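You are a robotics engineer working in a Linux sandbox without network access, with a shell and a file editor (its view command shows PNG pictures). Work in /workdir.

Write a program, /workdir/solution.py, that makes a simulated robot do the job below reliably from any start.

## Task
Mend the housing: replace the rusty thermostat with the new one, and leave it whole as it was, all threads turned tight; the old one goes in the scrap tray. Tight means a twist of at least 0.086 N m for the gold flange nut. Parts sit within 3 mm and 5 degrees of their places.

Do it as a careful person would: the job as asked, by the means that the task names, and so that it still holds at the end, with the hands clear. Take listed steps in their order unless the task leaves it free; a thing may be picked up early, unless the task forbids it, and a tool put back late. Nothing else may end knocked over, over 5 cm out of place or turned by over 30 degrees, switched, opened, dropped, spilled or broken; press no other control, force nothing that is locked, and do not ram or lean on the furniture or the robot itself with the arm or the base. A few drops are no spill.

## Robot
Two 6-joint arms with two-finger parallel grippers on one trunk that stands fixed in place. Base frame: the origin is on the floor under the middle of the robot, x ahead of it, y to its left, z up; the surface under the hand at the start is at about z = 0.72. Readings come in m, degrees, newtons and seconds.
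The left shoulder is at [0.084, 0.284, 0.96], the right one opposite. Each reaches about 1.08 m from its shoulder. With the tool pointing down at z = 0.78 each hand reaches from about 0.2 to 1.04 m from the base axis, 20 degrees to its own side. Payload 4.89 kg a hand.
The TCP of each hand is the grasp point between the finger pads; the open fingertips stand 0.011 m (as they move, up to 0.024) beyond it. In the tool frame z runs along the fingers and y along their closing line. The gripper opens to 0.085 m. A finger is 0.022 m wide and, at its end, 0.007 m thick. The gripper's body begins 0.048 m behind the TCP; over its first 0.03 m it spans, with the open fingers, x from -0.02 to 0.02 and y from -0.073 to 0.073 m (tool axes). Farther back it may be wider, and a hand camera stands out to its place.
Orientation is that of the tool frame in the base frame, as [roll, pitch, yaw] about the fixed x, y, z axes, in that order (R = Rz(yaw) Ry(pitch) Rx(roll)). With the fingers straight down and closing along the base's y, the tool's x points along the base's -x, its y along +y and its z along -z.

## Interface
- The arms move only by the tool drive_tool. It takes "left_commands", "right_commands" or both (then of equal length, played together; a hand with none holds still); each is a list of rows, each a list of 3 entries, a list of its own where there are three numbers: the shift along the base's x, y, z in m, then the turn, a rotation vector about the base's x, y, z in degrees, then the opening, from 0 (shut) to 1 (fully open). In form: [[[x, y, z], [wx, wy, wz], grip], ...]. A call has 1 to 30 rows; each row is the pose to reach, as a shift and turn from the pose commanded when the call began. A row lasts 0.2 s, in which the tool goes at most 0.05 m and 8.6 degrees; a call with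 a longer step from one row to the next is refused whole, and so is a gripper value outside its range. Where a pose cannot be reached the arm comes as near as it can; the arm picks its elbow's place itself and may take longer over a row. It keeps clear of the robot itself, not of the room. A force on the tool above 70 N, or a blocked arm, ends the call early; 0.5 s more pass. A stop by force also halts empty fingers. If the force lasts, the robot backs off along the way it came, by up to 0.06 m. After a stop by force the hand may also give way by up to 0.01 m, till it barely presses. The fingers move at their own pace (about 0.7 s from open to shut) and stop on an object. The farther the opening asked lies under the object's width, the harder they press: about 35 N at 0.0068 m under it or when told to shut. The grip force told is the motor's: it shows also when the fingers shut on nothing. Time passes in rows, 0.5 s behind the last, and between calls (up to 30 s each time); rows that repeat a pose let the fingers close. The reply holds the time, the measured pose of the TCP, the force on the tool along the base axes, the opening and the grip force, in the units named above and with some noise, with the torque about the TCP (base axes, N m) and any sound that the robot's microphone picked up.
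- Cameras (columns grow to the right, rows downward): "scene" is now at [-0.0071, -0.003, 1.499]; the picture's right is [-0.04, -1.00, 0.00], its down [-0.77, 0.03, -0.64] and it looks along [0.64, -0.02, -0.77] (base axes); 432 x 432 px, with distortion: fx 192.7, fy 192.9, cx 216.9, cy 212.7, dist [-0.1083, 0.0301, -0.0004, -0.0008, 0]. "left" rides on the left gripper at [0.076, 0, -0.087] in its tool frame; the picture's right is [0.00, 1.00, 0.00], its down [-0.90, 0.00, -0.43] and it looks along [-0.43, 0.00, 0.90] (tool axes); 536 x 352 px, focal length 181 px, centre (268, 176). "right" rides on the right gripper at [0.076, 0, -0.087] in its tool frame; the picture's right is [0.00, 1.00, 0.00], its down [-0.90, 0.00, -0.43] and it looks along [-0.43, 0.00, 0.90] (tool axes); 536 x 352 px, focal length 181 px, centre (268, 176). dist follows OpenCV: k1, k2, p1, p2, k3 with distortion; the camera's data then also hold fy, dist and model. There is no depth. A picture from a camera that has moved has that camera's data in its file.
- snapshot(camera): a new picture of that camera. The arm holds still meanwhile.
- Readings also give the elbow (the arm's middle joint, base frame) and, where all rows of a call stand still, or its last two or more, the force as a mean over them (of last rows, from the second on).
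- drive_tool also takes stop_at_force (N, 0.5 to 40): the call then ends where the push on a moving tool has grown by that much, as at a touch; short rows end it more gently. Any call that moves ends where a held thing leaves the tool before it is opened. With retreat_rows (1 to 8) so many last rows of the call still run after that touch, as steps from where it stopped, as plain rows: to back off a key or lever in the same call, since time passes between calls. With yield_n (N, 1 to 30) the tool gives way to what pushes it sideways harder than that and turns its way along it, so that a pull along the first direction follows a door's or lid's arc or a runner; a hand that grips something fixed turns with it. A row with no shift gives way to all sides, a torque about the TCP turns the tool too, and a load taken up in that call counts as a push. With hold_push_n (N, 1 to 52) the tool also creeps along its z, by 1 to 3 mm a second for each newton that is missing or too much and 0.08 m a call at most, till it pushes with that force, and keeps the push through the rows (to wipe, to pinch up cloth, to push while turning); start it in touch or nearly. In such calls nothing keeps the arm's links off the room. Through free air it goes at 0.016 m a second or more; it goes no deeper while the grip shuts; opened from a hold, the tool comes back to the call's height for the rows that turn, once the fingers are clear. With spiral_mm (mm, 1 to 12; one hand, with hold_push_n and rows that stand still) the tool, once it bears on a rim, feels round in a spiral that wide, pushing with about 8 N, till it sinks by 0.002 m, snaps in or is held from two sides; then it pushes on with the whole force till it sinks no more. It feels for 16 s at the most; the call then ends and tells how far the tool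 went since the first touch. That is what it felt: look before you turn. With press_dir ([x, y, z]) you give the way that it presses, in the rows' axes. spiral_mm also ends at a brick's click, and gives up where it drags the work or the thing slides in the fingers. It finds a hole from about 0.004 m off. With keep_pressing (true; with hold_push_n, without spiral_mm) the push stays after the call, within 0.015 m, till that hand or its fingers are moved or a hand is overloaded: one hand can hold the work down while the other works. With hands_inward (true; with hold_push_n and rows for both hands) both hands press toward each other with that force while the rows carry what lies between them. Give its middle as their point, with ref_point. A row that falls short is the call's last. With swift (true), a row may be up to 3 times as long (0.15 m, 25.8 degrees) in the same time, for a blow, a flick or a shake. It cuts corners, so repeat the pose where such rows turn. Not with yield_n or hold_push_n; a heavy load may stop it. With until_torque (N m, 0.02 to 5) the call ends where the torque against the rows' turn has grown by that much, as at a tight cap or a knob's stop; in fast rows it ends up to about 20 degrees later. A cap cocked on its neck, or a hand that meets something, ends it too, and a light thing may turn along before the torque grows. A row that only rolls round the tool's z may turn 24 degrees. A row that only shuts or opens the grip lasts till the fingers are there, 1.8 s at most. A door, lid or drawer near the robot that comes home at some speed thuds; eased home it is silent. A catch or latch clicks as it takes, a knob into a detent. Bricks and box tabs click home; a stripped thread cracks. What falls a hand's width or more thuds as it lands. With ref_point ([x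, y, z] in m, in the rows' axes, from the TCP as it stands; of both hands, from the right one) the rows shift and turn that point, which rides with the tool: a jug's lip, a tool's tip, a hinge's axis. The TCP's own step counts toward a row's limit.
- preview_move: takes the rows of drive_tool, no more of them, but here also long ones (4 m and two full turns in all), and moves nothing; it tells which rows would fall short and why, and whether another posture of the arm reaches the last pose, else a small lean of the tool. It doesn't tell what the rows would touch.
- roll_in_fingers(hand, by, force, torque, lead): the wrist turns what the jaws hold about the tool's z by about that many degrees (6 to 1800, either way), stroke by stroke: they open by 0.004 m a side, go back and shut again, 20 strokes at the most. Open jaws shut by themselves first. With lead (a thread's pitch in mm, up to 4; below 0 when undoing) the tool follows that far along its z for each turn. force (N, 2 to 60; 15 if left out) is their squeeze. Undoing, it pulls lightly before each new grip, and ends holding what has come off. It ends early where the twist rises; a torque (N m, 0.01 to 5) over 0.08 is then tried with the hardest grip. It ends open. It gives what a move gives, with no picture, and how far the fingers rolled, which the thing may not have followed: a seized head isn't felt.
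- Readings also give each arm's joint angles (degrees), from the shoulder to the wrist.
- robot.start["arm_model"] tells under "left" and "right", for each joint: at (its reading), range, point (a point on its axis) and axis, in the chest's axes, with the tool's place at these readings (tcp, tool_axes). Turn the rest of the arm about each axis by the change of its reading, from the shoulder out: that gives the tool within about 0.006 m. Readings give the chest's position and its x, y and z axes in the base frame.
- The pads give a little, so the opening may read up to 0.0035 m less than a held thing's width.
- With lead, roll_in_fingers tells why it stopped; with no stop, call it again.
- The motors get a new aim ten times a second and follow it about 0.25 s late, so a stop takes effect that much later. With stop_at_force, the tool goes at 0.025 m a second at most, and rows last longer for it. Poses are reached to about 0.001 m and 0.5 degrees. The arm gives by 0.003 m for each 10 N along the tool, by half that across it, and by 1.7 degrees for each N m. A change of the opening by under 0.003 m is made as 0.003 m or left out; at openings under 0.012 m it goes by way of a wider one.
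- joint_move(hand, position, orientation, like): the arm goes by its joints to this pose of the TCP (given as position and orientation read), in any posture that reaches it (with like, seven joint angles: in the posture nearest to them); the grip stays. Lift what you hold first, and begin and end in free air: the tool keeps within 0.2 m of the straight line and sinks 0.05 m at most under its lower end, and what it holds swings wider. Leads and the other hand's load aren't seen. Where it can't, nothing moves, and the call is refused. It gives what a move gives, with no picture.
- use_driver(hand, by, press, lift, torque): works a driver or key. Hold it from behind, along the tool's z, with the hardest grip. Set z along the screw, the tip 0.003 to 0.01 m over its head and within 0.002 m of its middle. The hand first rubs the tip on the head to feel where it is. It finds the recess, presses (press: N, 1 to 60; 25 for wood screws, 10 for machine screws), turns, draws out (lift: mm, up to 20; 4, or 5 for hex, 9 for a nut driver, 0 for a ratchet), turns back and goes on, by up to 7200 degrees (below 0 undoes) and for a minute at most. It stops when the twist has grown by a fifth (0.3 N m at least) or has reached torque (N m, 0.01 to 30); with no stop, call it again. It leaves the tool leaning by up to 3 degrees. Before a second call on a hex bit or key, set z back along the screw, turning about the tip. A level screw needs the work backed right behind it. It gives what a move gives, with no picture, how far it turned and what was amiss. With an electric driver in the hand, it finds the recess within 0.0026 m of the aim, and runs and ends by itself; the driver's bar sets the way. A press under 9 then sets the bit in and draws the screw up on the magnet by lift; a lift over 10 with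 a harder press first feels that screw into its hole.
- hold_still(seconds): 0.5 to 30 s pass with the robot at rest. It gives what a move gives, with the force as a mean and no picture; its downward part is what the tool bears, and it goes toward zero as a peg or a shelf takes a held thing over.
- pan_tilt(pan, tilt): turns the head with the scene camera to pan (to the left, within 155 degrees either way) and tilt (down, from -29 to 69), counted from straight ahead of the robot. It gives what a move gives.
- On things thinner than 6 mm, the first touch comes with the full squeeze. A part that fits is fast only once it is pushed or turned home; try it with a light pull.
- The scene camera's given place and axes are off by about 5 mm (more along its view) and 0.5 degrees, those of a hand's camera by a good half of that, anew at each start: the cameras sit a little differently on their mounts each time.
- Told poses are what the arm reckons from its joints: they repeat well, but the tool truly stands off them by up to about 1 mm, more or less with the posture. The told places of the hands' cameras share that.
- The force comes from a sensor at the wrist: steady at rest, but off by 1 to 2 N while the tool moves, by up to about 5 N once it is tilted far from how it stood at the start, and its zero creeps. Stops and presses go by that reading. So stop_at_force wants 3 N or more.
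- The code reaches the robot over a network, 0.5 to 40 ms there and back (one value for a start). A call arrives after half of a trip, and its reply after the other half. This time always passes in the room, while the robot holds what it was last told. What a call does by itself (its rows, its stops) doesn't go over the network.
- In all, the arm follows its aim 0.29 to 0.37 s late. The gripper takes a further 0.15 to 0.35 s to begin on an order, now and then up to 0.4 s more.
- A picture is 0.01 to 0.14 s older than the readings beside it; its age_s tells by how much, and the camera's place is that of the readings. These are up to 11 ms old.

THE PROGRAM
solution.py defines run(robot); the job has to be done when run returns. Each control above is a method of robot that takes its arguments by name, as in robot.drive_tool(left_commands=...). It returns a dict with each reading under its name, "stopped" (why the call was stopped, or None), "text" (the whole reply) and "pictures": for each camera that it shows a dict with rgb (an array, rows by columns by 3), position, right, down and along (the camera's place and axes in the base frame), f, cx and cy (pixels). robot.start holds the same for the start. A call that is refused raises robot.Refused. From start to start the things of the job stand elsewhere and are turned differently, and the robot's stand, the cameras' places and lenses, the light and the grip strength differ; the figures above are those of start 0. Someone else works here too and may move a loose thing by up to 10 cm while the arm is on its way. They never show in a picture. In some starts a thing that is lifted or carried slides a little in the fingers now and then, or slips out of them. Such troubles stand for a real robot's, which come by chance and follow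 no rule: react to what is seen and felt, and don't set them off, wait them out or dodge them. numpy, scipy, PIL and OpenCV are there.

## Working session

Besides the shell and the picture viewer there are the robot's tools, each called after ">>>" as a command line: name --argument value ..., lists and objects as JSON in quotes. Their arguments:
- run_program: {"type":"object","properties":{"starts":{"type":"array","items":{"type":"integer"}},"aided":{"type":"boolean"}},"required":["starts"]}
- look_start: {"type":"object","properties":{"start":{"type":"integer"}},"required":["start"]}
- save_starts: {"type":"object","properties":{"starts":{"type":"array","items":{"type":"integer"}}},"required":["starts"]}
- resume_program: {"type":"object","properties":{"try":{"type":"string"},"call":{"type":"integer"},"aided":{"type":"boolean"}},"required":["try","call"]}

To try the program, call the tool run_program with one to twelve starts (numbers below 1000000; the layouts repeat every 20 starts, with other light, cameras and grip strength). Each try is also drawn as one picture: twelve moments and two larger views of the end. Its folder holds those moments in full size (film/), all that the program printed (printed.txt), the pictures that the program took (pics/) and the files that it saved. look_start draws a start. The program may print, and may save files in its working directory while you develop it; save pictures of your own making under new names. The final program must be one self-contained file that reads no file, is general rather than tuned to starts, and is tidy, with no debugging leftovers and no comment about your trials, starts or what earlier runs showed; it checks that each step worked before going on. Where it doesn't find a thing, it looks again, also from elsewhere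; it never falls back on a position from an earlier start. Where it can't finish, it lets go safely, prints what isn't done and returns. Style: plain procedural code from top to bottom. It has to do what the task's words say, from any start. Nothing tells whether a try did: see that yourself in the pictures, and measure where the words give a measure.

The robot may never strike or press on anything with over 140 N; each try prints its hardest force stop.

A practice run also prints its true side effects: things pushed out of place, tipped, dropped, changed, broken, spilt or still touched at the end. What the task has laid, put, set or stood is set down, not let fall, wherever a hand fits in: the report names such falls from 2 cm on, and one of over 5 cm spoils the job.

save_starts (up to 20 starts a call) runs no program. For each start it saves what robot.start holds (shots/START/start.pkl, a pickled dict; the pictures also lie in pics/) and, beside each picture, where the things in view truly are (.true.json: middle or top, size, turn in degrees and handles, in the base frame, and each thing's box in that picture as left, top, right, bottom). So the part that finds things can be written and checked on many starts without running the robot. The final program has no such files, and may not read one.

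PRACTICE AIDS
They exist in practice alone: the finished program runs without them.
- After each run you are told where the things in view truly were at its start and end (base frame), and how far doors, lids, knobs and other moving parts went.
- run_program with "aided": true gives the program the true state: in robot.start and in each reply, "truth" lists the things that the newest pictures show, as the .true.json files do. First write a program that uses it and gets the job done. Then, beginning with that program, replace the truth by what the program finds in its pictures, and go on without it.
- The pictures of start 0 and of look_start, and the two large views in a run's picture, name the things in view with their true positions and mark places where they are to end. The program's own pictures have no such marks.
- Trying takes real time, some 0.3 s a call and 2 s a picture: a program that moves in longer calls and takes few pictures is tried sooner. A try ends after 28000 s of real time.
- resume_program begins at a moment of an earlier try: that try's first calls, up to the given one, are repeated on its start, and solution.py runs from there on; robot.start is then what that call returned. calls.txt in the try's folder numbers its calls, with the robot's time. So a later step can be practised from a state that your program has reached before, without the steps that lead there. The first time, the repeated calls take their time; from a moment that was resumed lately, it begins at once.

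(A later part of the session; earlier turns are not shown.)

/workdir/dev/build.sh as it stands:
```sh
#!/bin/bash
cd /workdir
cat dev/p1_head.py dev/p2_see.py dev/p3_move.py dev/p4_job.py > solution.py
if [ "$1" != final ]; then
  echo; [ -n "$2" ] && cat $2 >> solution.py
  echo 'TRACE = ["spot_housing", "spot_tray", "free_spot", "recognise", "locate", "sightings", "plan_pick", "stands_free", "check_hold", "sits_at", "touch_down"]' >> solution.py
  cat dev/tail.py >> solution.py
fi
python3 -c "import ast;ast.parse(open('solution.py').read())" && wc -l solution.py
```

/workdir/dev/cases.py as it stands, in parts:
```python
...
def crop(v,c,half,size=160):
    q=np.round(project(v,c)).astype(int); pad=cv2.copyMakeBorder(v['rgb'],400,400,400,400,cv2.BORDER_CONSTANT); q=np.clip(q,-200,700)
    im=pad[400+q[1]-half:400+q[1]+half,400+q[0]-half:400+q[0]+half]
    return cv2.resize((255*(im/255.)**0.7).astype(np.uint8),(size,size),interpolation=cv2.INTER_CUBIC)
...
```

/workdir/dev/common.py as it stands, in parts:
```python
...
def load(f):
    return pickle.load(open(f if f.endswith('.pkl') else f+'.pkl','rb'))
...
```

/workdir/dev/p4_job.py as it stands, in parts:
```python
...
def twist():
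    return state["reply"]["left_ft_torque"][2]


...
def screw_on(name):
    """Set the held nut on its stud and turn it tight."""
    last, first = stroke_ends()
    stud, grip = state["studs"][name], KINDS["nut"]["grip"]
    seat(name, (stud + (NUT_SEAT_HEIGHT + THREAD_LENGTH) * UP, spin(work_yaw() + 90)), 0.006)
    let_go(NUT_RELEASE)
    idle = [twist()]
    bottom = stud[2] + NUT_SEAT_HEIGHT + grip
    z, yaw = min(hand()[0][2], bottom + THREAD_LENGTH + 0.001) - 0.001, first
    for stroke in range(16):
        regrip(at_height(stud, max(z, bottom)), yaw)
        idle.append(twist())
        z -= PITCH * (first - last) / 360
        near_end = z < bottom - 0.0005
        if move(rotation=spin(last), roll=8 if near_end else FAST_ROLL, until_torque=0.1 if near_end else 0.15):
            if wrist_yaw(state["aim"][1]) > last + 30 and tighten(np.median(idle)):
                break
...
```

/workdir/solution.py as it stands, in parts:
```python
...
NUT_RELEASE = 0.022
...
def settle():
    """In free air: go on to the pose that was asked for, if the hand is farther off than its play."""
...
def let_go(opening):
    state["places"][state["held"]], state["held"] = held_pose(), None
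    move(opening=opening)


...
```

```bash
cd /workdir; python3 - <<'E'
p='dev/p4_job.py'; s=open(p).read()
old='''    let_go(NUT_RELEASE)
    idle = [twist()]
'''
new='''    let_go(NUT_RELEASE)
    settle()
    idle = [twist()]
'''
assert old in s
s=s.replace(old,new)
open(p,'w').write(s)
E
mkdir -p dev/old5; cp dev/p?_*.py dev/old5/; dev/build.sh final
python3 - <<'E'
import ast,re
src=open('/workdir/solution.py').read(); t=ast.parse(src)
names=[n.name for n in t.body if isinstance(n,(ast.FunctionDef,ast.ClassDef))]
for n in t.body:
    if isinstance(n,ast.Assign):
        for x in ast.walk(n.targets[0]):
            if isinstance(x,ast.Name): names.append(x.id)
print('unused:',[n for n in names if len(re.findall(r'\b'+n+r'\b',src))<2])
print('long:',[i+1 for i,l in enumerate(src.split('\n')) if len(l)>120])
print('suspicious:',re.findall(r'.*(?:truth|open\(|pickle|debug|TODO|start \d|trial).*',src))
print([l for l in src.split('\n') if 'print(' in l])
E
python3 -m pyflakes solution.py 2>&1 | head -5
```

```text
1389 solution.py
unused: ['run']
long: []
suspicious: ['                trial = nudged(pose, step * np.repeat([1000 * size, 60], 3))', '                score = rate(trial)', '                    best, pose = score, trial']
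['            print(f"Looking for the {name} again.")', '        print("The housing is mended.")', '        print(f"Stopped: {trouble}. Not done: {\'; \'.join(STEPS[state[\'steps done\']:])}.")']
python3.13: No module named pyflakes
```

>>> run_program --starts '[200,201,202,203,204,205,206,207,208,209,210,211]'

```text
start 200: the program ran to its end; ended at 568 s after 245 calls; force stops 0; side effects: none; picture: runs/023_start200/film.png
truly, at the start (base frame, m): new thermostat middle [0.692, 0.193, 0.745], turned 22.0 degrees; coolant outlet middle [0.739, 0.077, 0.809], turned -135.0 degrees; gold flange nut middle [0.774, 0.112, 0.799], turned -135.0 degrees; gold flange nut middle [0.704, 0.042, 0.799], turned -135.0 degrees; scrap tray top [0.52, -0.064, 0.724], turned -104.0 degrees; scrap tray middle [0.52, -0.064, 0.735], turned -104.0 degrees; leaflet middle [0.775, -0.166, 0.853], turned -149.0 degrees; inner pad middle [0.815, 0.322, 0.728], turned -45.0 degrees; piston middle [0.762, 0.27, 0.733], turned 135.0 degrees; green box left front ear middle [0.891, 0.435, 0.721], turned to -0.0 degrees (shut 90.0, open 0.0); dust boot middle [0.841, 0.186, 0.728], turned 135.0 degrees; outer pad middle [0.903, 0.234, 0.728], turned -43.0 degrees; green box inner wall middle [0.943, 0.309, 0.721], turned to -0.0 degrees (shut 90.0, open 0.0); green box left side middle [0.964, 0.508, 0.721], turned to 0.0 degrees (shut 90.0, open 0.0); green box wall top middle [0.962, 0.328, 0.721], turned to -0.0 degrees (shut 90.0, open 0.0); green box front wall middle [0.981, 0.348, 0.721], turned to -0.0 degrees (shut 90.0, open 0.0)
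truly, at the end (base frame, m): coolant outlet middle [0.739, 0.077, 0.809], turned -135.0 degrees; gold flange nut middle [0.774, 0.112, 0.799], turned -32.0 degrees; gold flange nut middle [0.704, 0.042, 0.799], turned -31.0 degrees; rusty thermostat middle [0.519, -0.064, 0.749], turned -135.0 degrees; scrap tray top [0.52, -0.064, 0.724], turned -104.0 degrees; dust boot middle [0.841, 0.186, 0.728], turned 135.0 degrees; piston middle [0.762, 0.27, 0.733], turned 135.0 degrees; outer pad middle [0.903, 0.234, 0.728], turned -43.0 degrees; grease tub middle [0.955, 0.137, 0.732], turned -135.0 degrees; leaflet middle [0.775, -0.166, 0.853], turned -149.0 degrees; inner pad middle [0.815, 0.322, 0.728], turned -45.0 degrees; green box inner wall middle [0.943, 0.309, 0.721], turned to -0.0 degrees (shut 90.0, open 0.0); green box wall top middle [0.962, 0.328, 0.721], turned to -0.0 degrees (shut 90.0, open 0.0); scrap tray middle [0.52, -0.064, 0.735], turned -104.0 degrees; green box front wall middle [0.981, 0.348, 0.721], turned to -0.0 degrees (shut 90.0, open 0.0); green box right front ear middle [1.069, 0.258, 0.721], turned to -0.0 degrees (shut 90.0, open 0.0)
truly, parts that move: green box left front ear turns from 90 (shut) to 0 (open) degrees: -0 at the start, -0 to -0 on the way, -0 at the end; green box inner wall turns from 90 (shut) to 0 (open) degrees: -0 at the start, -0 to -0 on the way, -0 at the end; green box left side turns from 90 (shut) to 0 (open) degrees: 0 at the start, 0 to 0 on the way, 0 at the end; green box wall top turns from 90 (shut) to 0 (open) degrees: -0 at the start, -0 to -0 on the way, -0 at the end; green box front wall turns from 90 (shut) to 0 (open) degrees: -0 at the start, -0 to -0 on the way, -0 at the end; green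 box right front ear turns from 90 (shut) to 0 (open) degrees: -0 at the start, -0 to -0 on the way, -0 at the end
The housing is mended.

start 201: the program ran to its end; ended at 534 s after 205 calls; force stops 0; side effects: ts outlet on the floor; picture: runs/023_start201/film.png
truly, at the start (base frame, m): new thermostat middle [0.663, -0.011, 0.745], turned 124.0 degrees; coolant outlet middle [0.774, 0.112, 0.809], turned -135.0 degrees; gold flange nut middle [0.81, 0.148, 0.799], turned -135.0 degrees; gold flange nut middle [0.739, 0.077, 0.799], turned -135.0 degrees; scrap tray top [0.544, -0.075, 0.724], turned 150.0 degrees; scrap tray middle [0.544, -0.075, 0.735], turned 150.0 degrees; piston middle [0.798, 0.305, 0.733], turned 135.0 degrees; leaflet middle [0.862, -0.156, 0.853], turned -134.0 degrees
truly, at the end (base frame, m): new thermostat middle [0.775, 0.112, 0.773], turned -135.0 degrees; coolant outlet middle [0.307, 0.014, 0.029], turned 160.0 degrees; gold flange nut middle [0.574, 0.053, 0.725], turned -15.0 degrees; gold flange nut middle [0.63, 0.088, 0.725], turned -15.0 degrees; rusty thermostat middle [0.543, -0.076, 0.749], turned -135.0 degrees; scrap tray top [0.544, -0.075, 0.724], turned 150.0 degrees; dust boot middle [0.876, 0.221, 0.728], turned 135.0 degrees; piston middle [0.798, 0.305, 0.733], turned 135.0 degrees; outer pad middle [0.938, 0.269, 0.728], turned -43.0 degrees; grease tub middle [0.99, 0.173, 0.732], turned -135.0 degrees; inner pad middle [0.85, 0.358, 0.728], turned -45.0 degrees; leaflet middle [0.862, -0.156, 0.853], turned -134.0 degrees; green box inner wall middle [0.978, 0.345, 0.721], turned to -0.0 degrees (shut 90.0, open 0.0); green box wall top middle [0.997, 0.364, 0.721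], turned to -0.0 degrees (shut 90.0, open 0.0); scrap tray middle [0.544, -0.075, 0.735], turned 150.0 degrees; green box front wall middle [1.016, 0.383, 0.721], turned to -0.0 degrees (shut 90.0, open 0.0)
truly, parts that move: green box inner wall turns from 90 (shut) to 0 (open) degrees: -0 at the start, -0 to -0 on the way, -0 at the end; green box wall top turns from 90 (shut) to 0 (open) degrees: -0 at the start, -0 to -0 on the way, -0 at the end; green box left front ear turns from 90 (shut) to 0 (open) degrees: -0 at the start, -0 to -0 on the way, -0 at the end; green box front wall turns from 90 (shut) to 0 (open) degrees: -0 at the start, -0 to -0 on the way, -0 at the end; green box right front ear turns from 90 (shut) to 0 (open) degrees: -0 at the start, -0 to -0 on the way, -0 at the end; green box right side turns from 90 (shut) to 0 (open) degrees: 0 at the start, 0 to 0 on the way, 0 at the end
Looking for the outlet again.
Stopped: the outlet is lost. Not done: put the outlet on; turn the first nut tight; turn the second nut tight.

start 202: the program ran to its end; ended at 912 s after 345 calls; force stops 0; side effects: none; picture: runs/023_start202/film.png
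truly, at the start (base frame, m): new thermostat middle [0.786, 0.145, 0.745], turned 85.0 degrees; coolant outlet middle [0.668, 0.148, 0.809], turned -135.0 degrees; gold flange nut middle [0.704, 0.183, 0.799], turned -135.0 degrees; gold flange nut middle [0.633, 0.112, 0.799], turned -135.0 degrees; scrap tray top [0.512, 0.044, 0.724], turned -139.0 degrees; inner pad middle [0.744, 0.393, 0.728], turned -45.0 degrees; leaflet middle [0.748, -0.113, 0.853], turned -134.0 degrees; piston middle [0.692, 0.341, 0.733], turned 135.0 degrees; green box left front ear middle [0.82, 0.506, 0.721], turned to -0.0 degrees (shut 90.0, open 0.0); scrap tray middle [0.512, 0.044, 0.735], turned -139.0 degrees; dust boot middle [0.77, 0.257, 0.728], turned 135.0 degrees; outer pad middle [0.832, 0.305, 0.728], turned -43.0 degrees; green box inner wall middle [0.872, 0.38, 0.721], turned to -0.0 degrees (shut 90.0, open 0.0); green box wall top middle [0.891, 0.399, 0.721], turned to -0.0 degrees (shut 90.0, open 0.0); green box front wall middle [0.91, 0.418, 0.721], turned to -0.0 degrees (shut 90.0, open 0.0); green box left side middle [0.893, 0.578, 0.721], turned to 0.0 degrees (shut 90.0, open 0.0)
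truly, at the end (base frame, m): coolant outlet middle [0.669, 0.148, 0.809], turned -136.0 degrees; gold flange nut middle [0.704, 0.183, 0.799], turned -87.0 degrees; gold flange nut middle [0.633, 0.112, 0.799], turned -33.0 degrees; rusty thermostat middle [0.512, 0.04, 0.749], turned -135.0 degrees; scrap tray top [0.512, 0.044, 0.724], turned -139.0 degrees; dust boot middle [0.77, 0.257, 0.728], turned 135.0 degrees; piston middle [0.692, 0.341, 0.733], turned 135.0 degrees; outer pad middle [0.832, 0.305, 0.728], turned -43.0 degrees; grease tub middle [0.884, 0.208, 0.732], turned -135.0 degrees; inner pad middle [0.744, 0.393, 0.728], turned -45.0 degrees; leaflet middle [0.748, -0.113, 0.853], turned -134.0 degrees; scrap tray middle [0.512, 0.044, 0.735], turned -139.0 degrees; green box inner wall middle [0.872, 0.38, 0.721], turned to -0.0 degrees (shut 90.0, open 0.0); green box wall top middle [0.891, 0.399, 0.721], turned to -0.0 degrees (shut 90.0, open 0.0); green box front wall middle [0.91, 0.418, 0.721], turned to -0.0 degrees (shut 90.0, open 0.0); green box right front ear middle [0.998, 0.328, 0.721], turned to -0.0 degrees (shut 90.0, open 0.0)
truly, parts that move: green box left front ear turns from 90 (shut) to 0 (open) degrees: -0 at the start, -0 to -0 on the way, -0 at the end; green box inner wall turns from 90 (shut) to 0 (open) degrees: -0 at the start, -0 to -0 on the way, -0 at the end; green box wall top turns from 90 (shut) to 0 (open) degrees: -0 at the start, -0 to -0 on the way, -0 at the end; green box front wall turns from 90 (shut) to 0 (open) degrees: -0 at the start, -0 to -0 on the way, -0 at the end; green box left side turns from 90 (shut) to 0 (open) degrees: 0 at the start, 0 to 0 on the way, 0 at the end; green box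 right front ear turns from 90 (shut) to 0 (open) degrees: -0 at the start, -0 to -0 on the way, -0 at the end
Looking for the new thermostat again.
Looking for the second nut again.
The housing is mended.

start 203: the program ran to its end; ended at 587 s after 244 calls; force stops 0; side effects: none; picture: runs/023_start203/film.png
truly, at the start (base frame, m): new thermostat middle [0.557, 0.064, 0.745], turned 32.0 degrees; coolant outlet middle [0.668, 0.006, 0.809], turned -135.0 degrees; gold flange nut middle [0.704, 0.042, 0.799], turned -135.0 degrees; gold flange nut middle [0.633, -0.029, 0.799], turned -135.0 degrees; scrap tray top [0.453, -0.087, 0.724], turned -136.0 degrees; leaflet middle [0.735, -0.246, 0.853], turned -154.0 degrees; inner pad middle [0.744, 0.252, 0.728], turned -45.0 degrees; piston middle [0.692, 0.199, 0.733], turned 135.0 degrees; green box left front ear middle [0.82, 0.364, 0.721], turned to -0.0 degrees (shut 90.0, open 0.0); outer pad middle [0.832, 0.163, 0.728], turned -43.0 degrees; green box inner wall middle [0.872, 0.238, 0.721], turned to -0.0 degrees (shut 90.0, open 0.0); dust boot middle [0.77, 0.115, 0.728], turned 135.0 degrees; green box wall top middle [0.891, 0.257, 0.721], turned to -0.0 degrees (shut 90.0, open 0.0); green box front wall middle [0.91, 0.277, 0.721], turned to -0.0 degrees (shut 90.0, open 0.0); green box left side middle [0.893, 0.437, 0.721], turned to 0.0 degrees (shut 90.0, open 0.0); scrap tray middle [0.453, -0.087, 0.735], turned -136.0 degrees
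truly, at the end (base frame, m): coolant outlet middle [0.668, 0.007, 0.809], turned -135.0 degrees; gold flange nut middle [0.704, 0.042, 0.799], turned -31.0 degrees; gold flange nut middle [0.633, -0.029, 0.799], turned -29.0 degrees; rusty thermostat middle [0.452, -0.089, 0.749], turned -135.0 degrees; scrap tray top [0.453, -0.087, 0.724], turned -136.0 degrees; dust boot middle [0.77, 0.115, 0.728], turned 135.0 degrees; piston middle [0.692, 0.199, 0.733], turned 135.0 degrees; outer pad middle [0.832, 0.163, 0.728], turned -43.0 degrees; grease tub middle [0.884, 0.066, 0.732], turned -135.0 degrees; leaflet middle [0.735, -0.246, 0.853], turned -154.0 degrees; inner pad middle [0.744, 0.252, 0.728], turned -45.0 degrees; green box inner wall middle [0.872, 0.238, 0.721], turned to -0.0 degrees (shut 90.0, open 0.0); scrap tray middle [0.453, -0.087, 0.735], turned -136.0 degrees; green box wall top middle [0.891, 0.257, 0.721], turned to -0.0 degrees (shut 90.0, open 0.0); green box front wall middle [0.91, 0.277, 0.721], turned to -0.0 degrees (shut 90.0, open 0.0); green box right front ear middle [0.998, 0.187, 0.721], turned to -0.0 degrees (shut 90.0, open 0.0)
truly, parts that move: green box left front ear turns from 90 (shut) to 0 (open) degrees: -0 at the start, -0 to -0 on the way, -0 at the end; green box inner wall turns from 90 (shut) to 0 (open) degrees: -0 at the start, -0 to -0 on the way, -0 at the end; green box wall top turns from 90 (shut) to 0 (open) degrees: -0 at the start, -0 to -0 on the way, -0 at the end; green box front wall turns from 90 (shut) to 0 (open) degrees: -0 at the start, -0 to -0 on the way, -0 at the end; green box left side turns from 90 (shut) to 0 (open) degrees: 0 at the start, 0 to 0 on the way, 0 at the end; green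 box right front ear turns from 90 (shut) to 0 (open) degrees: -0 at the start, -0 to -0 on the way, -0 at the end
The housing is mended.

start 204: the program ran to its end; ended at 576 s after 241 calls; force stops 0; side effects: none; picture: runs/023_start204/film.png
truly, at the start (base frame, m): new thermostat middle [0.504, 0.01, 0.745], turned 145.0 degrees; coolant outlet middle [0.739, 0.077, 0.809], turned -135.0 degrees; gold flange nut middle [0.704, 0.042, 0.799], turned -135.0 degrees; scrap tray top [0.576, -0.107, 0.724], turned -132.0 degrees; scrap tray middle [0.576, -0.107, 0.735], turned -132.0 degrees; piston middle [0.762, 0.27, 0.733], turned 135.0 degrees; inner pad middle [0.815, 0.322, 0.728], turned -45.0 degrees
truly, at the end (base frame, m): coolant outlet middle [0.739, 0.077, 0.809], turned -135.0 degrees; gold flange nut middle [0.774, 0.112, 0.799], turned -29.0 degrees; gold flange nut middle [0.704, 0.042, 0.799], turned -33.0 degrees; rusty thermostat middle [0.575, -0.107, 0.749], turned -135.0 degrees; scrap tray top [0.576, -0.107, 0.724], turned -132.0 degrees; dust boot middle [0.841, 0.186, 0.728], turned 135.0 degrees; piston middle [0.762, 0.27, 0.733], turned 135.0 degrees; outer pad middle [0.903, 0.234, 0.728], turned -43.0 degrees; grease tub middle [0.955, 0.137, 0.732], turned -135.0 degrees; inner pad middle [0.815, 0.322, 0.728], turned -45.0 degrees; leaflet middle [0.907, -0.167, 0.853], turned -124.0 degrees; green box inner wall middle [0.943, 0.309, 0.721], turned to -0.0 degrees (shut 90.0, open 0.0); green box wall top middle [0.962, 0.328, 0.721], turned to -0.0 degrees (shut 90.0, open 0.0); scrap tray middle [0.576, -0.107, 0.735], turned -132.0 degrees; green box front wall middle [0.981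, 0.348, 0.721], turned to -0.0 degrees (shut 90.0, open 0.0); green box right front ear middle [1.069, 0.258, 0.721], turned to -0.0 degrees (shut 90.0, open 0.0)
truly, parts that move: green box inner wall turns from 90 (shut) to 0 (open) degrees: -0 at the start, -0 to -0 on the way, -0 at the end; green box wall top turns from 90 (shut) to 0 (open) degrees: -0 at the start, -0 to -0 on the way, -0 at the end; green box left front ear turns from 90 (shut) to 0 (open) degrees: -0 at the start, -0 to -0 on the way, -0 at the end; green box front wall turns from 90 (shut) to 0 (open) degrees: -0 at the start, -0 to -0 on the way, -0 at the end; green box right front ear turns from 90 (shut) to 0 (open) degrees: -0 at the start, -0 to -0 on the way, -0 at the end
The housing is mended.

start 205: the program ran to its end; ended at 562 s after 238 calls; force stops 0; side effects: none; picture: runs/023_start205/film.png
truly, at the start (base frame, m): new thermostat middle [0.546, 0.08, 0.745], turned 113.0 degrees; coolant outlet middle [0.739, 0.077, 0.809], turned -135.0 degrees; gold flange nut middle [0.704, 0.042, 0.799], turned -135.0 degrees; scrap tray top [0.516, -0.149, 0.724], turned -139.0 degrees; scrap tray middle [0.516, -0.149, 0.735], turned -139.0 degrees; piston middle [0.762, 0.27, 0.733], turned 135.0 degrees; inner pad middle [0.815, 0.322, 0.728], turned -45.0 degrees; leaflet middle [0.865, -0.229, 0.853], turned -135.0 degrees; dust boot middle [0.841, 0.186, 0.728], turned 135.0 degrees
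truly, at the end (base frame, m): coolant outlet middle [0.739, 0.077, 0.809], turned -135.0 degrees; gold flange nut middle [0.774, 0.112, 0.799], turned -30.0 degrees; gold flange nut middle [0.704, 0.042, 0.799], turned -33.0 degrees; rusty thermostat middle [0.517, -0.151, 0.749], turned -135.0 degrees; scrap tray top [0.516, -0.149, 0.724], turned -139.0 degrees; dust boot middle [0.841, 0.186, 0.728], turned 135.0 degrees; piston middle [0.762, 0.27, 0.733], turned 135.0 degrees; outer pad middle [0.903, 0.234, 0.728], turned -43.0 degrees; grease tub middle [0.955, 0.137, 0.732], turned -135.0 degrees; inner pad middle [0.815, 0.322, 0.728], turned -45.0 degrees; green box inner wall middle [0.943, 0.309, 0.721], turned to -0.0 degrees (shut 90.0, open 0.0); leaflet middle [0.865, -0.229, 0.853], turned -135.0 degrees; green box wall top middle [0.962, 0.328, 0.721], turned to -0.0 degrees (shut 90.0, open 0.0); green box front wall middle [0.981, 0.348, 0.721], turned to -0.0 degrees (shut 90.0, open 0.0); green box right front ear middle [1.069, 0.258, 0.721], turned to -0.0 degrees (shut 90.0, open 0.0); green box left front ear middle [0.891, 0.435, 0.721], turned to -0.0 degrees (shut 90.0, open 0.0)
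truly, parts that move: green box inner wall turns from 90 (shut) to 0 (open) degrees: -0 at the start, -0 to -0 on the way, -0 at the end; green box wall top turns from 90 (shut) to 0 (open) degrees: -0 at the start, -0 to -0 on the way, -0 at the end; green box left front ear turns from 90 (shut) to 0 (open) degrees: -0 at the start, -0 to -0 on the way, -0 at the end; green box front wall turns from 90 (shut) to 0 (open) degrees: -0 at the start, -0 to -0 on the way, -0 at the end; green box right front ear turns from 90 (shut) to 0 (open) degrees: -0 at the start, -0 to -0 on the way, -0 at the end
The housing is mended.

start 206: the program ran to its end; ended at 644 s after 272 calls; force stops 0; side effects: none; picture: runs/023_start206/film.png
truly, at the start (base frame, m): new thermostat middle [0.51, 0.042, 0.745], turned -105.0 degrees; coolant outlet middle [0.668, 0.077, 0.809], turned -135.0 degrees; gold flange nut middle [0.704, 0.112, 0.799], turned -135.0 degrees; gold flange nut middle [0.633, 0.042, 0.799], turned -135.0 degrees; scrap tray top [0.459, -0.18, 0.724], turned -129.0 degrees; piston middle [0.692, 0.27, 0.733], turned 135.0 degrees; inner pad middle [0.744, 0.322, 0.728], turned -45.0 degrees; dust boot middle [0.77, 0.186, 0.728], turned 135.0 degrees; outer pad middle [0.832, 0.234, 0.728], turned -43.0 degrees; leaflet middle [0.738, -0.238, 0.853], turned -151.0 degrees; green box left front ear middle [0.82, 0.435, 0.721], turned to -0.0 degrees (shut 90.0, open 0.0); scrap tray middle [0.459, -0.18, 0.735], turned -129.0 degrees; green box inner wall middle [0.872, 0.309, 0.721], turned to -0.0 degrees (shut 90.0, open 0.0); green box wall top middle [0.891, 0.328, 0.721], turned to -0.0 degrees (shut 90.0, open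 0.0); green box front wall middle [0.91, 0.348, 0.721], turned to -0.0 degrees (shut 90.0, open 0.0); grease tub middle [0.884, 0.137, 0.732], turned -135.0 degrees
truly, at the end (base frame, m): coolant outlet middle [0.668, 0.077, 0.809], turned -135.0 degrees; gold flange nut middle [0.704, 0.112, 0.799], turned -29.0 degrees; gold flange nut middle [0.633, 0.042, 0.799], turned -32.0 degrees; rusty thermostat middle [0.458, -0.181, 0.749], turned -119.0 degrees; scrap tray top [0.457, -0.182, 0.724], turned -129.0 degrees; dust boot middle [0.77, 0.186, 0.728], turned 135.0 degrees; piston middle [0.692, 0.27, 0.733], turned 135.0 degrees; outer pad middle [0.832, 0.234, 0.728], turned -43.0 degrees; grease tub middle [0.884, 0.137, 0.732], turned -135.0 degrees; inner pad middle [0.744, 0.322, 0.728], turned -45.0 degrees; green box inner wall middle [0.872, 0.309, 0.721], turned to -0.0 degrees (shut 90.0, open 0.0); leaflet middle [0.738, -0.238, 0.853], turned -151.0 degrees; green box wall top middle [0.891, 0.328, 0.721], turned to -0.0 degrees (shut 90.0, open 0.0); green box front wall middle [0.91, 0.348, 0.721], turned to -0.0 degrees (shut 90.0, open 0.0); green box right front ear middle [0.998, 0.258, 0.721], turned to -0.0 degrees (shut 90.0, open 0.0); green box left front ear middle [0.82, 0.435, 0.721], turned to -0.0 degrees (shut 90.0, open 0.0)
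truly, parts that move: green box left front ear turns from 90 (shut) to 0 (open) degrees: -0 at the start, -0 to -0 on the way, -0 at the end; green box inner wall turns from 90 (shut) to 0 (open) degrees: -0 at the start, -0 to -0 on the way, -0 at the end; green box wall top turns from 90 (shut) to 0 (open) degrees: -0 at the start, -0 to -0 on the way, -0 at the end; green box front wall turns from 90 (shut) to 0 (open) degrees: -0 at the start, -0 to -0 on the way, -0 at the end; green box left side turns from 90 (shut) to 0 (open) degrees: 0 at the start, 0 to 0 on the way, 0 at the end; green box right front ear turns from 90 (shut) to 0 (open) degrees: -0 at the start, -0 to -0 on the way, -0 at the end
Looking for the old thermostat again.
The housing is mended.

start 207: the program ran to its end; ended at 572 s after 245 calls; force stops 0; side effects: none; picture: runs/023_start207/film.png
truly, at the start (base frame, m): new thermostat middle [0.612, 0.231, 0.745], turned 59.0 degrees; coolant outlet middle [0.668, 0.148, 0.809], turned -135.0 degrees; gold flange nut middle [0.633, 0.112, 0.799], turned -135.0 degrees; scrap tray top [0.492, -0.038, 0.724], turned -177.0 degrees; scrap tray middle [0.492, -0.038, 0.735], turned -177.0 degrees; leaflet middle [0.824, -0.064, 0.853], turned -134.0 degrees; piston middle [0.692, 0.341, 0.733], turned 135.0 degrees; inner pad middle [0.744, 0.393, 0.728], turned -45.0 degrees; dust boot middle [0.77, 0.257, 0.728], turned 135.0 degrees
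truly, at the end (base frame, m): coolant outlet middle [0.669, 0.148, 0.809], turned -135.0 degrees; gold flange nut middle [0.704, 0.183, 0.799], turned 31.0 degrees; gold flange nut middle [0.633, 0.112, 0.799], turned -31.0 degrees; rusty thermostat middle [0.491, -0.038, 0.749], turned -135.0 degrees; scrap tray top [0.492, -0.038, 0.724], turned -177.0 degrees; dust boot middle [0.77, 0.257, 0.728], turned 135.0 degrees; piston middle [0.692, 0.341, 0.733], turned 135.0 degrees; outer pad middle [0.832, 0.305, 0.728], turned -43.0 degrees; grease tub middle [0.884, 0.208, 0.732], turned -135.0 degrees; leaflet middle [0.824, -0.064, 0.853], turned -134.0 degrees; inner pad middle [0.744, 0.393, 0.728], turned -45.0 degrees; green box inner wall middle [0.872, 0.38, 0.721], turned to -0.0 degrees (shut 90.0, open 0.0); green box wall top middle [0.891, 0.399, 0.721], turned to -0.0 degrees (shut 90.0, open 0.0); scrap tray middle [0.492, -0.038, 0.735], turned -177.0 degrees; green box front wall middle [0.91, 0.418, 0.721], turned to -0.0 degrees (shut 90.0, open 0.0); green box right front ear middle [0.998, 0.328, 0.721], turned to -0.0 degrees (shut 90.0, open 0.0)
truly, parts that move: green box inner wall turns from 90 (shut) to 0 (open) degrees: -0 at the start, -0 to -0 on the way, -0 at the end; green box wall top turns from 90 (shut) to 0 (open) degrees: -0 at the start, -0 to -0 on the way, -0 at the end; green box left front ear turns from 90 (shut) to 0 (open) degrees: -0 at the start, -0 to -0 on the way, -0 at the end; green box front wall turns from 90 (shut) to 0 (open) degrees: -0 at the start, -0 to -0 on the way, -0 at the end; green box right front ear turns from 90 (shut) to 0 (open) degrees: -0 at the start, -0 to -0 on the way, -0 at the end
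The housing is mended.

start 208: the program ran to its end; ended at 565 s after 238 calls; force stops 0; side effects: none; picture: runs/023_start208/film.png
truly, at the start (base frame, m): new thermostat middle [0.606, -0.033, 0.745], turned -147.0 degrees; coolant outlet middle [0.668, 0.077, 0.809], turned -135.0 degrees; gold flange nut middle [0.704, 0.112, 0.799], turned -135.0 degrees; gold flange nut middle [0.633, 0.042, 0.799], turned -135.0 degrees; scrap tray top [0.429, -0.064, 0.724], turned -176.0 degrees; piston middle [0.692, 0.27, 0.733], turned 135.0 degrees; inner pad middle [0.744, 0.322, 0.728], turned -45.0 degrees; dust boot middle [0.77, 0.186, 0.728], turned 135.0 degrees; scrap tray middle [0.429, -0.064, 0.735], turned -176.0 degrees; outer pad middle [0.832, 0.234, 0.728], turned -43.0 degrees; green box left front ear middle [0.82, 0.435, 0.721], turned to -0.0 degrees (shut 90.0, open 0.0); green box inner wall middle [0.872, 0.309, 0.721], turned to -0.0 degrees (shut 90.0, open 0.0); leaflet middle [0.829, -0.251, 0.853], turned -133.0 degrees; green box wall top middle [0.891, 0.328, 0.721], turned to -0.0 degrees (shut 90.0, open 0.0); grease tub middle [0.884, 0.137, 0.732], turned -135.0 degrees; green box front wall middle [0.91, 0.348, 0.721], turned to -0.0 degrees (shut 90.0, open 0.0)
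truly, at the end (base frame, m): coolant outlet middle [0.668, 0.077, 0.809], turned -135.0 degrees; gold flange nut middle [0.704, 0.112, 0.799], turned -33.0 degrees; gold flange nut middle [0.633, 0.042, 0.799], turned -31.0 degrees; rusty thermostat middle [0.428, -0.064, 0.749], turned -135.0 degrees; scrap tray top [0.429, -0.064, 0.724], turned -176.0 degrees; dust boot middle [0.77, 0.186, 0.728], turned 135.0 degrees; piston middle [0.692, 0.27, 0.733], turned 135.0 degrees; outer pad middle [0.832, 0.234, 0.728], turned -43.0 degrees; grease tub middle [0.884, 0.137, 0.732], turned -135.0 degrees; inner pad middle [0.744, 0.322, 0.728], turned -45.0 degrees; green box inner wall middle [0.872, 0.309, 0.721], turned to -0.0 degrees (shut 90.0, open 0.0); green box wall top middle [0.891, 0.328, 0.721], turned to -0.0 degrees (shut 90.0, open 0.0); green box front wall middle [0.91, 0.348, 0.721], turned to -0.0 degrees (shut 90.0, open 0.0); leaflet middle [0.829, -0.251, 0.853], turned -133.0 degrees; scrap tray middle [0.429, -0.064, 0.735], turned -176.0 degrees; green box right front ear middle [0.998, 0.258, 0.721], turned to -0.0 degrees (shut 90.0, open 0.0)
truly, parts that move: green box left front ear turns from 90 (shut) to 0 (open) degrees: -0 at the start, -0 to -0 on the way, -0 at the end; green box inner wall turns from 90 (shut) to 0 (open) degrees: -0 at the start, -0 to -0 on the way, -0 at the end; green box wall top turns from 90 (shut) to 0 (open) degrees: -0 at the start, -0 to -0 on the way, -0 at the end; green box front wall turns from 90 (shut) to 0 (open) degrees: -0 at the start, -0 to -0 on the way, -0 at the end; green box right front ear turns from 90 (shut) to 0 (open) degrees: -0 at the start, -0 to -0 on the way, -0 at the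 end
The housing is mended.

start 209: the program ran to its end; ended at 735 s after 295 calls; force stops 0; side effects: none; picture: runs/023_start209/film.png
truly, at the start (base frame, m): new thermostat middle [0.581, -0.012, 0.745], turned -62.0 degrees; coolant outlet middle [0.704, 0.112, 0.809], turned -135.0 degrees; gold flange nut middle [0.739, 0.148, 0.799], turned -135.0 degrees; gold flange nut middle [0.668, 0.077, 0.799], turned -135.0 degrees; scrap tray top [0.467, -0.102, 0.724], turned -145.0 degrees; scrap tray middle [0.467, -0.102, 0.735], turned -145.0 degrees; leaflet middle [0.8, -0.076, 0.853], turned -128.0 degrees; piston middle [0.727, 0.305, 0.733], turned 135.0 degrees; inner pad middle [0.779, 0.358, 0.728], turned -45.0 degrees; dust boot middle [0.805, 0.221, 0.728], turned 135.0 degrees; outer pad middle [0.868, 0.269, 0.728], turned -43.0 degrees; green box left front ear middle [0.856, 0.47, 0.721], turned to -0.0 degrees (shut 90.0, open 0.0); green box inner wall middle [0.907, 0.345, 0.721], turned to -0.0 degrees (shut 90.0, open 0.0); green box wall top middle [0.926, 0.364, 0.721], turned to -0.0 degrees (shut 90.0, open 0.0)
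truly, at the end (base frame, m): coolant outlet middle [0.704, 0.112, 0.809], turned -135.0 degrees; gold flange nut middle [0.739, 0.148, 0.799], turned -30.0 degrees; gold flange nut middle [0.668, 0.077, 0.799], turned -32.0 degrees; rusty thermostat middle [0.466, -0.104, 0.749], turned -135.0 degrees; scrap tray top [0.467, -0.103, 0.724], turned -145.0 degrees; dust boot middle [0.805, 0.221, 0.728], turned 135.0 degrees; leaflet middle [0.8, -0.076, 0.853], turned -128.0 degrees; piston middle [0.727, 0.305, 0.733], turned 135.0 degrees; outer pad middle [0.868, 0.269, 0.728], turned -43.0 degrees; grease tub middle [0.919, 0.173, 0.732], turned -135.0 degrees; inner pad middle [0.779, 0.358, 0.728], turned -45.0 degrees; green box inner wall middle [0.907, 0.345, 0.721], turned to -0.0 degrees (shut 90.0, open 0.0); green box wall top middle [0.926, 0.364, 0.721], turned to -0.0 degrees (shut 90.0, open 0.0); green box front wall middle [0.946, 0.383, 0.721], turned to -0.0 degrees (shut 90.0, open 0.0); green box right front ear middle [1.033, 0.293, 0.721], turned to -0.0 degrees (shut 90.0, open 0.0); green box left front ear middle [0.856, 0.47, 0.721], turned to -0.0 degrees (shut 90.0, open 0.0)
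truly, parts that move: green box left front ear turns from 90 (shut) to 0 (open) degrees: -0 at the start, -0 to -0 on the way, -0 at the end; green box inner wall turns from 90 (shut) to 0 (open) degrees: -0 at the start, -0 to -0 on the way, -0 at the end; green box wall top turns from 90 (shut) to 0 (open) degrees: -0 at the start, -0 to -0 on the way, -0 at the end; green box front wall turns from 90 (shut) to 0 (open) degrees: -0 at the start, -0 to -0 on the way, -0 at the end; green box right front ear turns from 90 (shut) to 0 (open) degrees: -0 at the start, -0 to -0 on the way, -0 at the end
Looking for the new thermostat again.
The housing is mended.

start 210: the program ran to its end; ended at 587 s after 245 calls; force stops 0; side effects: none; picture: runs/023_start210/film.png
truly, at the start (base frame, m): new thermostat middle [0.543, 0.139, 0.745], turned 21.0 degrees; coolant outlet middle [0.633, 0.042, 0.809], turned -135.0 degrees; gold flange nut middle [0.668, 0.077, 0.799], turned -135.0 degrees; gold flange nut middle [0.598, 0.006, 0.799], turned -135.0 degrees; scrap tray top [0.431, -0.133, 0.724], turned -24.0 degrees; piston middle [0.656, 0.235, 0.733], turned 135.0 degrees; leaflet middle [0.769, -0.165, 0.853], turned -135.0 degrees; inner pad middle [0.708, 0.287, 0.728], turned -45.0 degrees; dust boot middle [0.735, 0.151, 0.728], turned 135.0 degrees; green box left front ear middle [0.785, 0.4, 0.721], turned to -0.0 degrees (shut 90.0, open 0.0); scrap tray middle [0.431, -0.133, 0.735], turned -24.0 degrees; outer pad middle [0.797, 0.199, 0.728], turned -43.0 degrees; green box inner wall middle [0.837, 0.274, 0.721], turned to -0.0 degrees (shut 90.0, open 0.0); green box wall top middle [0.856, 0.293, 0.721], turned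 to -0.0 degrees (shut 90.0, open 0.0); green box front wall middle [0.875, 0.312, 0.721], turned to -0.0 degrees (shut 90.0, open 0.0)
truly, at the end (base frame, m): coolant outlet middle [0.633, 0.041, 0.809], turned -135.0 degrees; gold flange nut middle [0.668, 0.077, 0.799], turned -30.0 degrees; gold flange nut middle [0.598, 0.006, 0.799], turned -91.0 degrees; rusty thermostat middle [0.432, -0.133, 0.749], turned -135.0 degrees; scrap tray top [0.431, -0.133, 0.724], turned -24.0 degrees; dust boot middle [0.735, 0.151, 0.728], turned 135.0 degrees; piston middle [0.656, 0.235, 0.733], turned 135.0 degrees; leaflet middle [0.769, -0.165, 0.853], turned -135.0 degrees; outer pad middle [0.797, 0.199, 0.728], turned -43.0 degrees; grease tub middle [0.849, 0.102, 0.732], turned -135.0 degrees; inner pad middle [0.708, 0.287, 0.728], turned -45.0 degrees; green box inner wall middle [0.837, 0.274, 0.721], turned to -0.0 degrees (shut 90.0, open 0.0); green box wall top middle [0.856, 0.293, 0.721], turned to -0.0 degrees (shut 90.0, open 0.0); scrap tray middle [0.431, -0.133, 0.735], turned -24.0 degrees; green box front wall middle [0.875, 0.312, 0.721], turned to -0.0 degrees (shut 90.0, open 0.0); green box right front ear middle [0.963, 0.222, 0.721], turned to -0.0 degrees (shut 90.0, open 0.0)
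truly, parts that move: green box left front ear turns from 90 (shut) to 0 (open) degrees: -0 at the start, -0 to -0 on the way, -0 at the end; green box inner wall turns from 90 (shut) to 0 (open) degrees: -0 at the start, -0 to -0 on the way, -0 at the end; green box wall top turns from 90 (shut) to 0 (open) degrees: -0 at the start, -0 to -0 on the way, -0 at the end; green box front wall turns from 90 (shut) to 0 (open) degrees: -0 at the start, -0 to -0 on the way, -0 at the end; green box right front ear turns from 90 (shut) to 0 (open) degrees: -0 at the start, -0 to -0 on the way, -0 at the end
The housing is mended.

start 211: the program ran to its end; ended at 572 s after 249 calls; force stops 0; side effects: none; picture: runs/023_start211/film.png
truly, at the start (base frame, m): new thermostat middle [0.577, -0.127, 0.745], turned -158.0 degrees; coolant outlet middle [0.668, 0.006, 0.809], turned -135.0 degrees; gold flange nut middle [0.704, 0.042, 0.799], turned -135.0 degrees; gold flange nut middle [0.633, -0.029, 0.799], turned -135.0 degrees; scrap tray top [0.444, -0.025, 0.724], turned -132.0 degrees; piston middle [0.692, 0.199, 0.733], turned 135.0 degrees; inner pad middle [0.744, 0.252, 0.728], turned -45.0 degrees; dust boot middle [0.77, 0.115, 0.728], turned 135.0 degrees; green box left front ear middle [0.82, 0.364, 0.721], turned to -0.0 degrees (shut 90.0, open 0.0); outer pad middle [0.832, 0.163, 0.728], turned -43.0 degrees; green box inner wall middle [0.872, 0.238, 0.721], turned to -0.0 degrees (shut 90.0, open 0.0); green box wall top middle [0.891, 0.257, 0.721], turned to -0.0 degrees (shut 90.0, open 0.0); leaflet middle [0.796, -0.224, 0.853], turned -120.0 degrees; green box front wall middle [0.91, 0.277, 0.721], turned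 to -0.0 degrees (shut 90.0, open 0.0); scrap tray middle [0.444, -0.025, 0.735], turned -132.0 degrees; green box left side middle [0.893, 0.437, 0.721], turned to 0.0 degrees (shut 90.0, open 0.0)
truly, at the end (base frame, m): coolant outlet middle [0.668, 0.006, 0.809], turned -135.0 degrees; gold flange nut middle [0.704, 0.042, 0.799], turned -61.0 degrees; gold flange nut middle [0.633, -0.029, 0.799], turned -32.0 degrees; rusty thermostat middle [0.444, -0.026, 0.749], turned -135.0 degrees; scrap tray top [0.444, -0.025, 0.724], turned -132.0 degrees; dust boot middle [0.77, 0.115, 0.728], turned 135.0 degrees; piston middle [0.692, 0.199, 0.733], turned 135.0 degrees; outer pad middle [0.832, 0.163, 0.728], turned -43.0 degrees; grease tub middle [0.884, 0.066, 0.732], turned -135.0 degrees; leaflet middle [0.796, -0.224, 0.853], turned -120.0 degrees; inner pad middle [0.744, 0.252, 0.728], turned -45.0 degrees; green box inner wall middle [0.872, 0.238, 0.721], turned to -0.0 degrees (shut 90.0, open 0.0); scrap tray middle [0.444, -0.025, 0.735], turned -132.0 degrees; green box wall top middle [0.891, 0.257, 0.721], turned to -0.0 degrees (shut 90.0, open 0.0); green box front wall middle [0.91, 0.277, 0.721], turned to -0.0 degrees (shut 90.0, open 0.0); green box right front ear middle [0.998, 0.187, 0.721], turned to -0.0 degrees (shut 90.0, open 0.0)
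truly, parts that move: green box left front ear turns from 90 (shut) to 0 (open) degrees: -0 at the start, -0 to -0 on the way, -0 at the end; green box inner wall turns from 90 (shut) to 0 (open) degrees: -0 at the start, -0 to -0 on the way, -0 at the end; green box wall top turns from 90 (shut) to 0 (open) degrees: -0 at the start, -0 to -0 on the way, -0 at the end; green box front wall turns from 90 (shut) to 0 (open) degrees: -0 at the start, -0 to -0 on the way, -0 at the end; green box left side turns from 90 (shut) to 0 (open) degrees: 0 at the start, 0 to 0 on the way, 0 at the end; green box right front ear turns from 90 (shut) to 0 (open) degrees: -0 at the start, -0 to -0 on the way, -0 at the end
The housing is mended.
```

View /workdir/runs/023_start201/film.png

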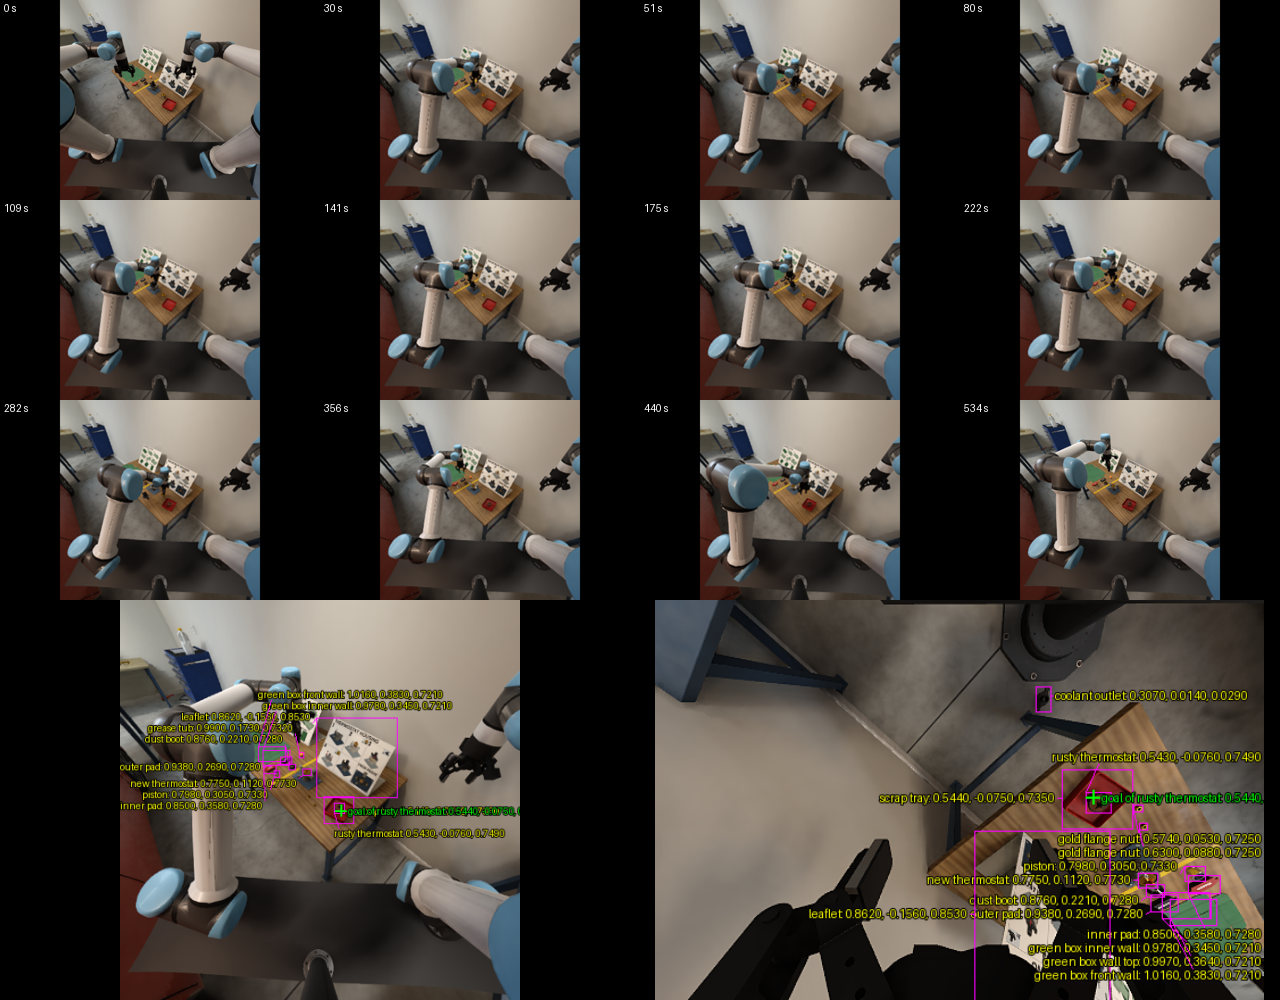

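```bash
cd /workdir/runs/023_start201; ls . film pics | head -80 | tr '\n' ' '; grep -n snapshot calls.txt | tr '\n' ';' | cut -c1-1500
```

```text
.: calls.txt film film.png pics printed.txt solution.py  film: 00_0s.png 01_30s.png 02_51s.png 03_80s.png 04_109s.png 05_141s.png 06_175s.png 07_222s.png 08_282s.png 09_356s.png 10_440s.png 11_534s.png  pics: 000_left.json 000_left.png 000_right.json 000_right.png 000_scene.json 000_scene.png 003_left.json 003_left.png 006_left.json 006_left.png 015_left.json 015_left.png 017_left.json 017_left.png 019_left.json 019_left.png 109_left.json 109_left.png 118_left.json 118_left.png 124_left.json 124_left.png 126_left.json 126_left.png 136_left.json 136_left.png 143_left.json 143_left.png 145_left.json 145_left.png 159_left.json 159_left.png 161_left.json 161_left.png 164_left.json 164_left.png 166_left.json 166_left.png 174_left.json 174_left.png 177_left.json 177_left.png 179_left.json 179_left.png 181_left.json 181_left.png 184_left.json 184_left.png 188_left.json 188_left.png 190_left.json 190_left.png 192_left.json 192_left.png 194_left.json 194_left.png 197_left.json 3:3 4.8 s snapshot;5:5 6.7 s snapshot;12:12 23.7 s snapshot;14:14 25.5 s snapshot;16:16 27.2 s snapshot;84:84 219.3 s snapshot;92:92 231.7 s snapshot;97:97 242.9 s snapshot;99:99 244.4 s snapshot;108:108 260.1 s snapshot;114:114 273.6 s snapshot;116:116 275.1 s snapshot;128:128 297.4 s snapshot;130:130 299.3 s snapshot;133:133 305.6 s snapshot;135:135 307.1 s snapshot;142:142 319.8 s snapshot;145:145 325.2 s snapshot;147:147 328.1 s snapshot;149:149 330.9 s snapshot;151:151 333.7 s snapshot;154:154 358.8 s snapshot;156:156 361.2 s snapshot;158:158 364.2 s snapshot;160:160 366.9 s snapshot;162:162 377.3 s snapshot;164:164 380.1 s snapshot;166:166 382.9 s snapshot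;168:168 385.8 s snapshot;171:171 410.6 s snapshot;173:173 413.5 s snapshot;175:175 416.4 s snapshot;177:177 419.4 s snapshot;179:179 439.6 s snapshot;181:181 442.5 s snapshot;183:183 445.5 s snapshot;185:185 448.5 s snapshot;187:187 467.8 s snapshot;189:189 470.8 s snapshot;191:191 473.7 s snapshot;193:193 476.8 s snapshot;196:196 502.0 s snapshot;198:198 505.0 s snapshot;200:200 508.0 s snapshot;202:202 510.9 s snapshot;
```

```bash
cd /workdir/runs/023_start201; sed -n 135,146p calls.txt | tr '\n' ';'; python3 - <<'E'
from PIL import Image
import json
ims=[Image.open(f'pics/{n}_left.png') for n in ('166','174','177','179')]
for n in ('166','174','177','179'): print(n, json.load(open(f'pics/{n}_left.json'))['position'])
W,H=ims[0].size
o=Image.new('RGB',(2*W,2*H))
for i,im in enumerate(ims): o.paste(im,((i%2)*W,(i//2)*H))
o.save('/workdir/pics/m201.png')
E
```

```text
135 307.1 s snapshot;136 309.9 s drive_tool;137 311.3 s drive_tool;138 312.8 s drive_tool;139 315.1 s drive_tool;140 316.3 s drive_tool;141 319.8 s drive_tool;142 319.8 s snapshot;143 322.3 s drive_tool;144 325.2 s drive_tool;145 325.2 s snapshot;146 328.1 s drive_tool;166 [0.6056, 0.2475, 0.9062]
174 [0.72, 0.1672, 0.9617]
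177 [0.7301, 0.2193, 0.9666]
179 [0.6321, 0.2648, 0.9666]
```

View /workdir/pics/m201.png

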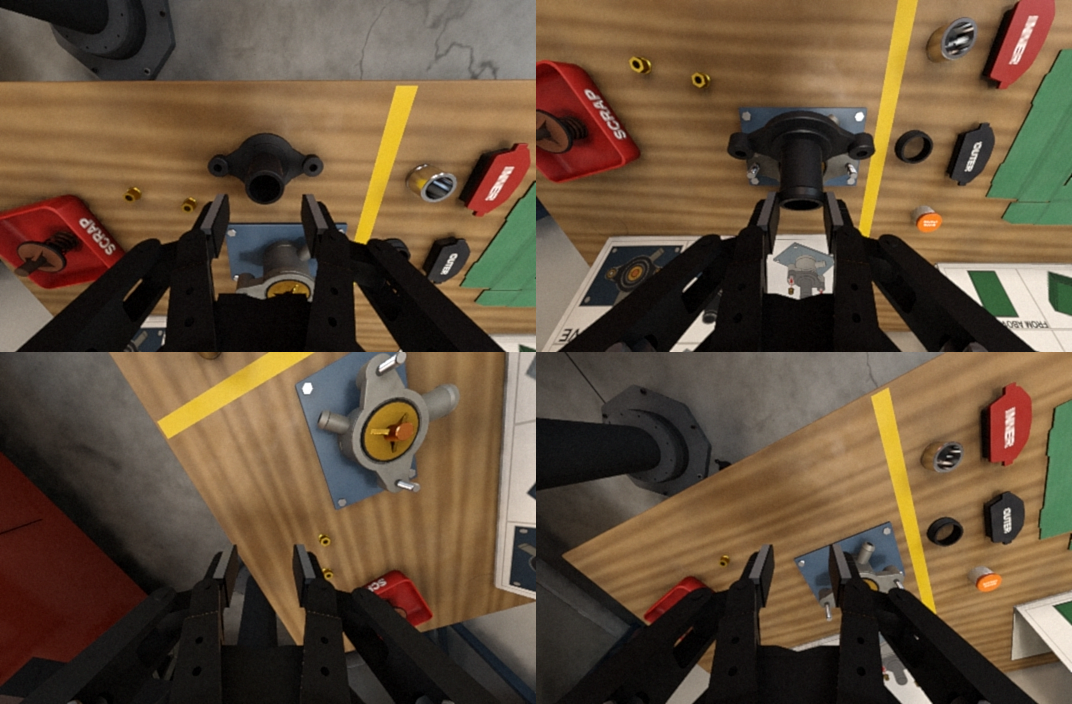

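```bash
cd /workdir; grep -n snapshot runs/023_start200/calls.txt | sed -n 15,19p | tr '\n' ';'; ls runs/023_start200/pics/*_left.png | sed -n 16,20p | tr '\n' ' '; python3 - <<'E'
from PIL import Image
import glob
a=Image.open('/workdir/runs/023_start201/pics/174_left.png')
b=Image.open(sorted(glob.glob('/workdir/runs/023_start200/pics/*_left.png'))[17])
c=Image.open('/workdir/runs/023_start201/pics/118_left.png')
o=Image.new('RGB',(1260,480))
for i,im in enumerate((b,c,a)): o.paste(im.crop((163,70,373,310)).resize((420,480),Image.LANCZOS).point(lambda v:int(255*(v/255)**0.6)),(i*420,0))
o.save('/workdir/pics/m201b.png')
E
```

```text
133:133 299.5 s snapshot;135:135 300.9 s snapshot;142:142 313.6 s snapshot;148:148 321.7 s snapshot;150:150 323.6 s snapshot;runs/023_start200/pics/165_left.png runs/023_start200/pics/167_left.png runs/023_start200/pics/175_left.png runs/023_start200/pics/181_left.png runs/023_start200/pics/184_left.png 
```

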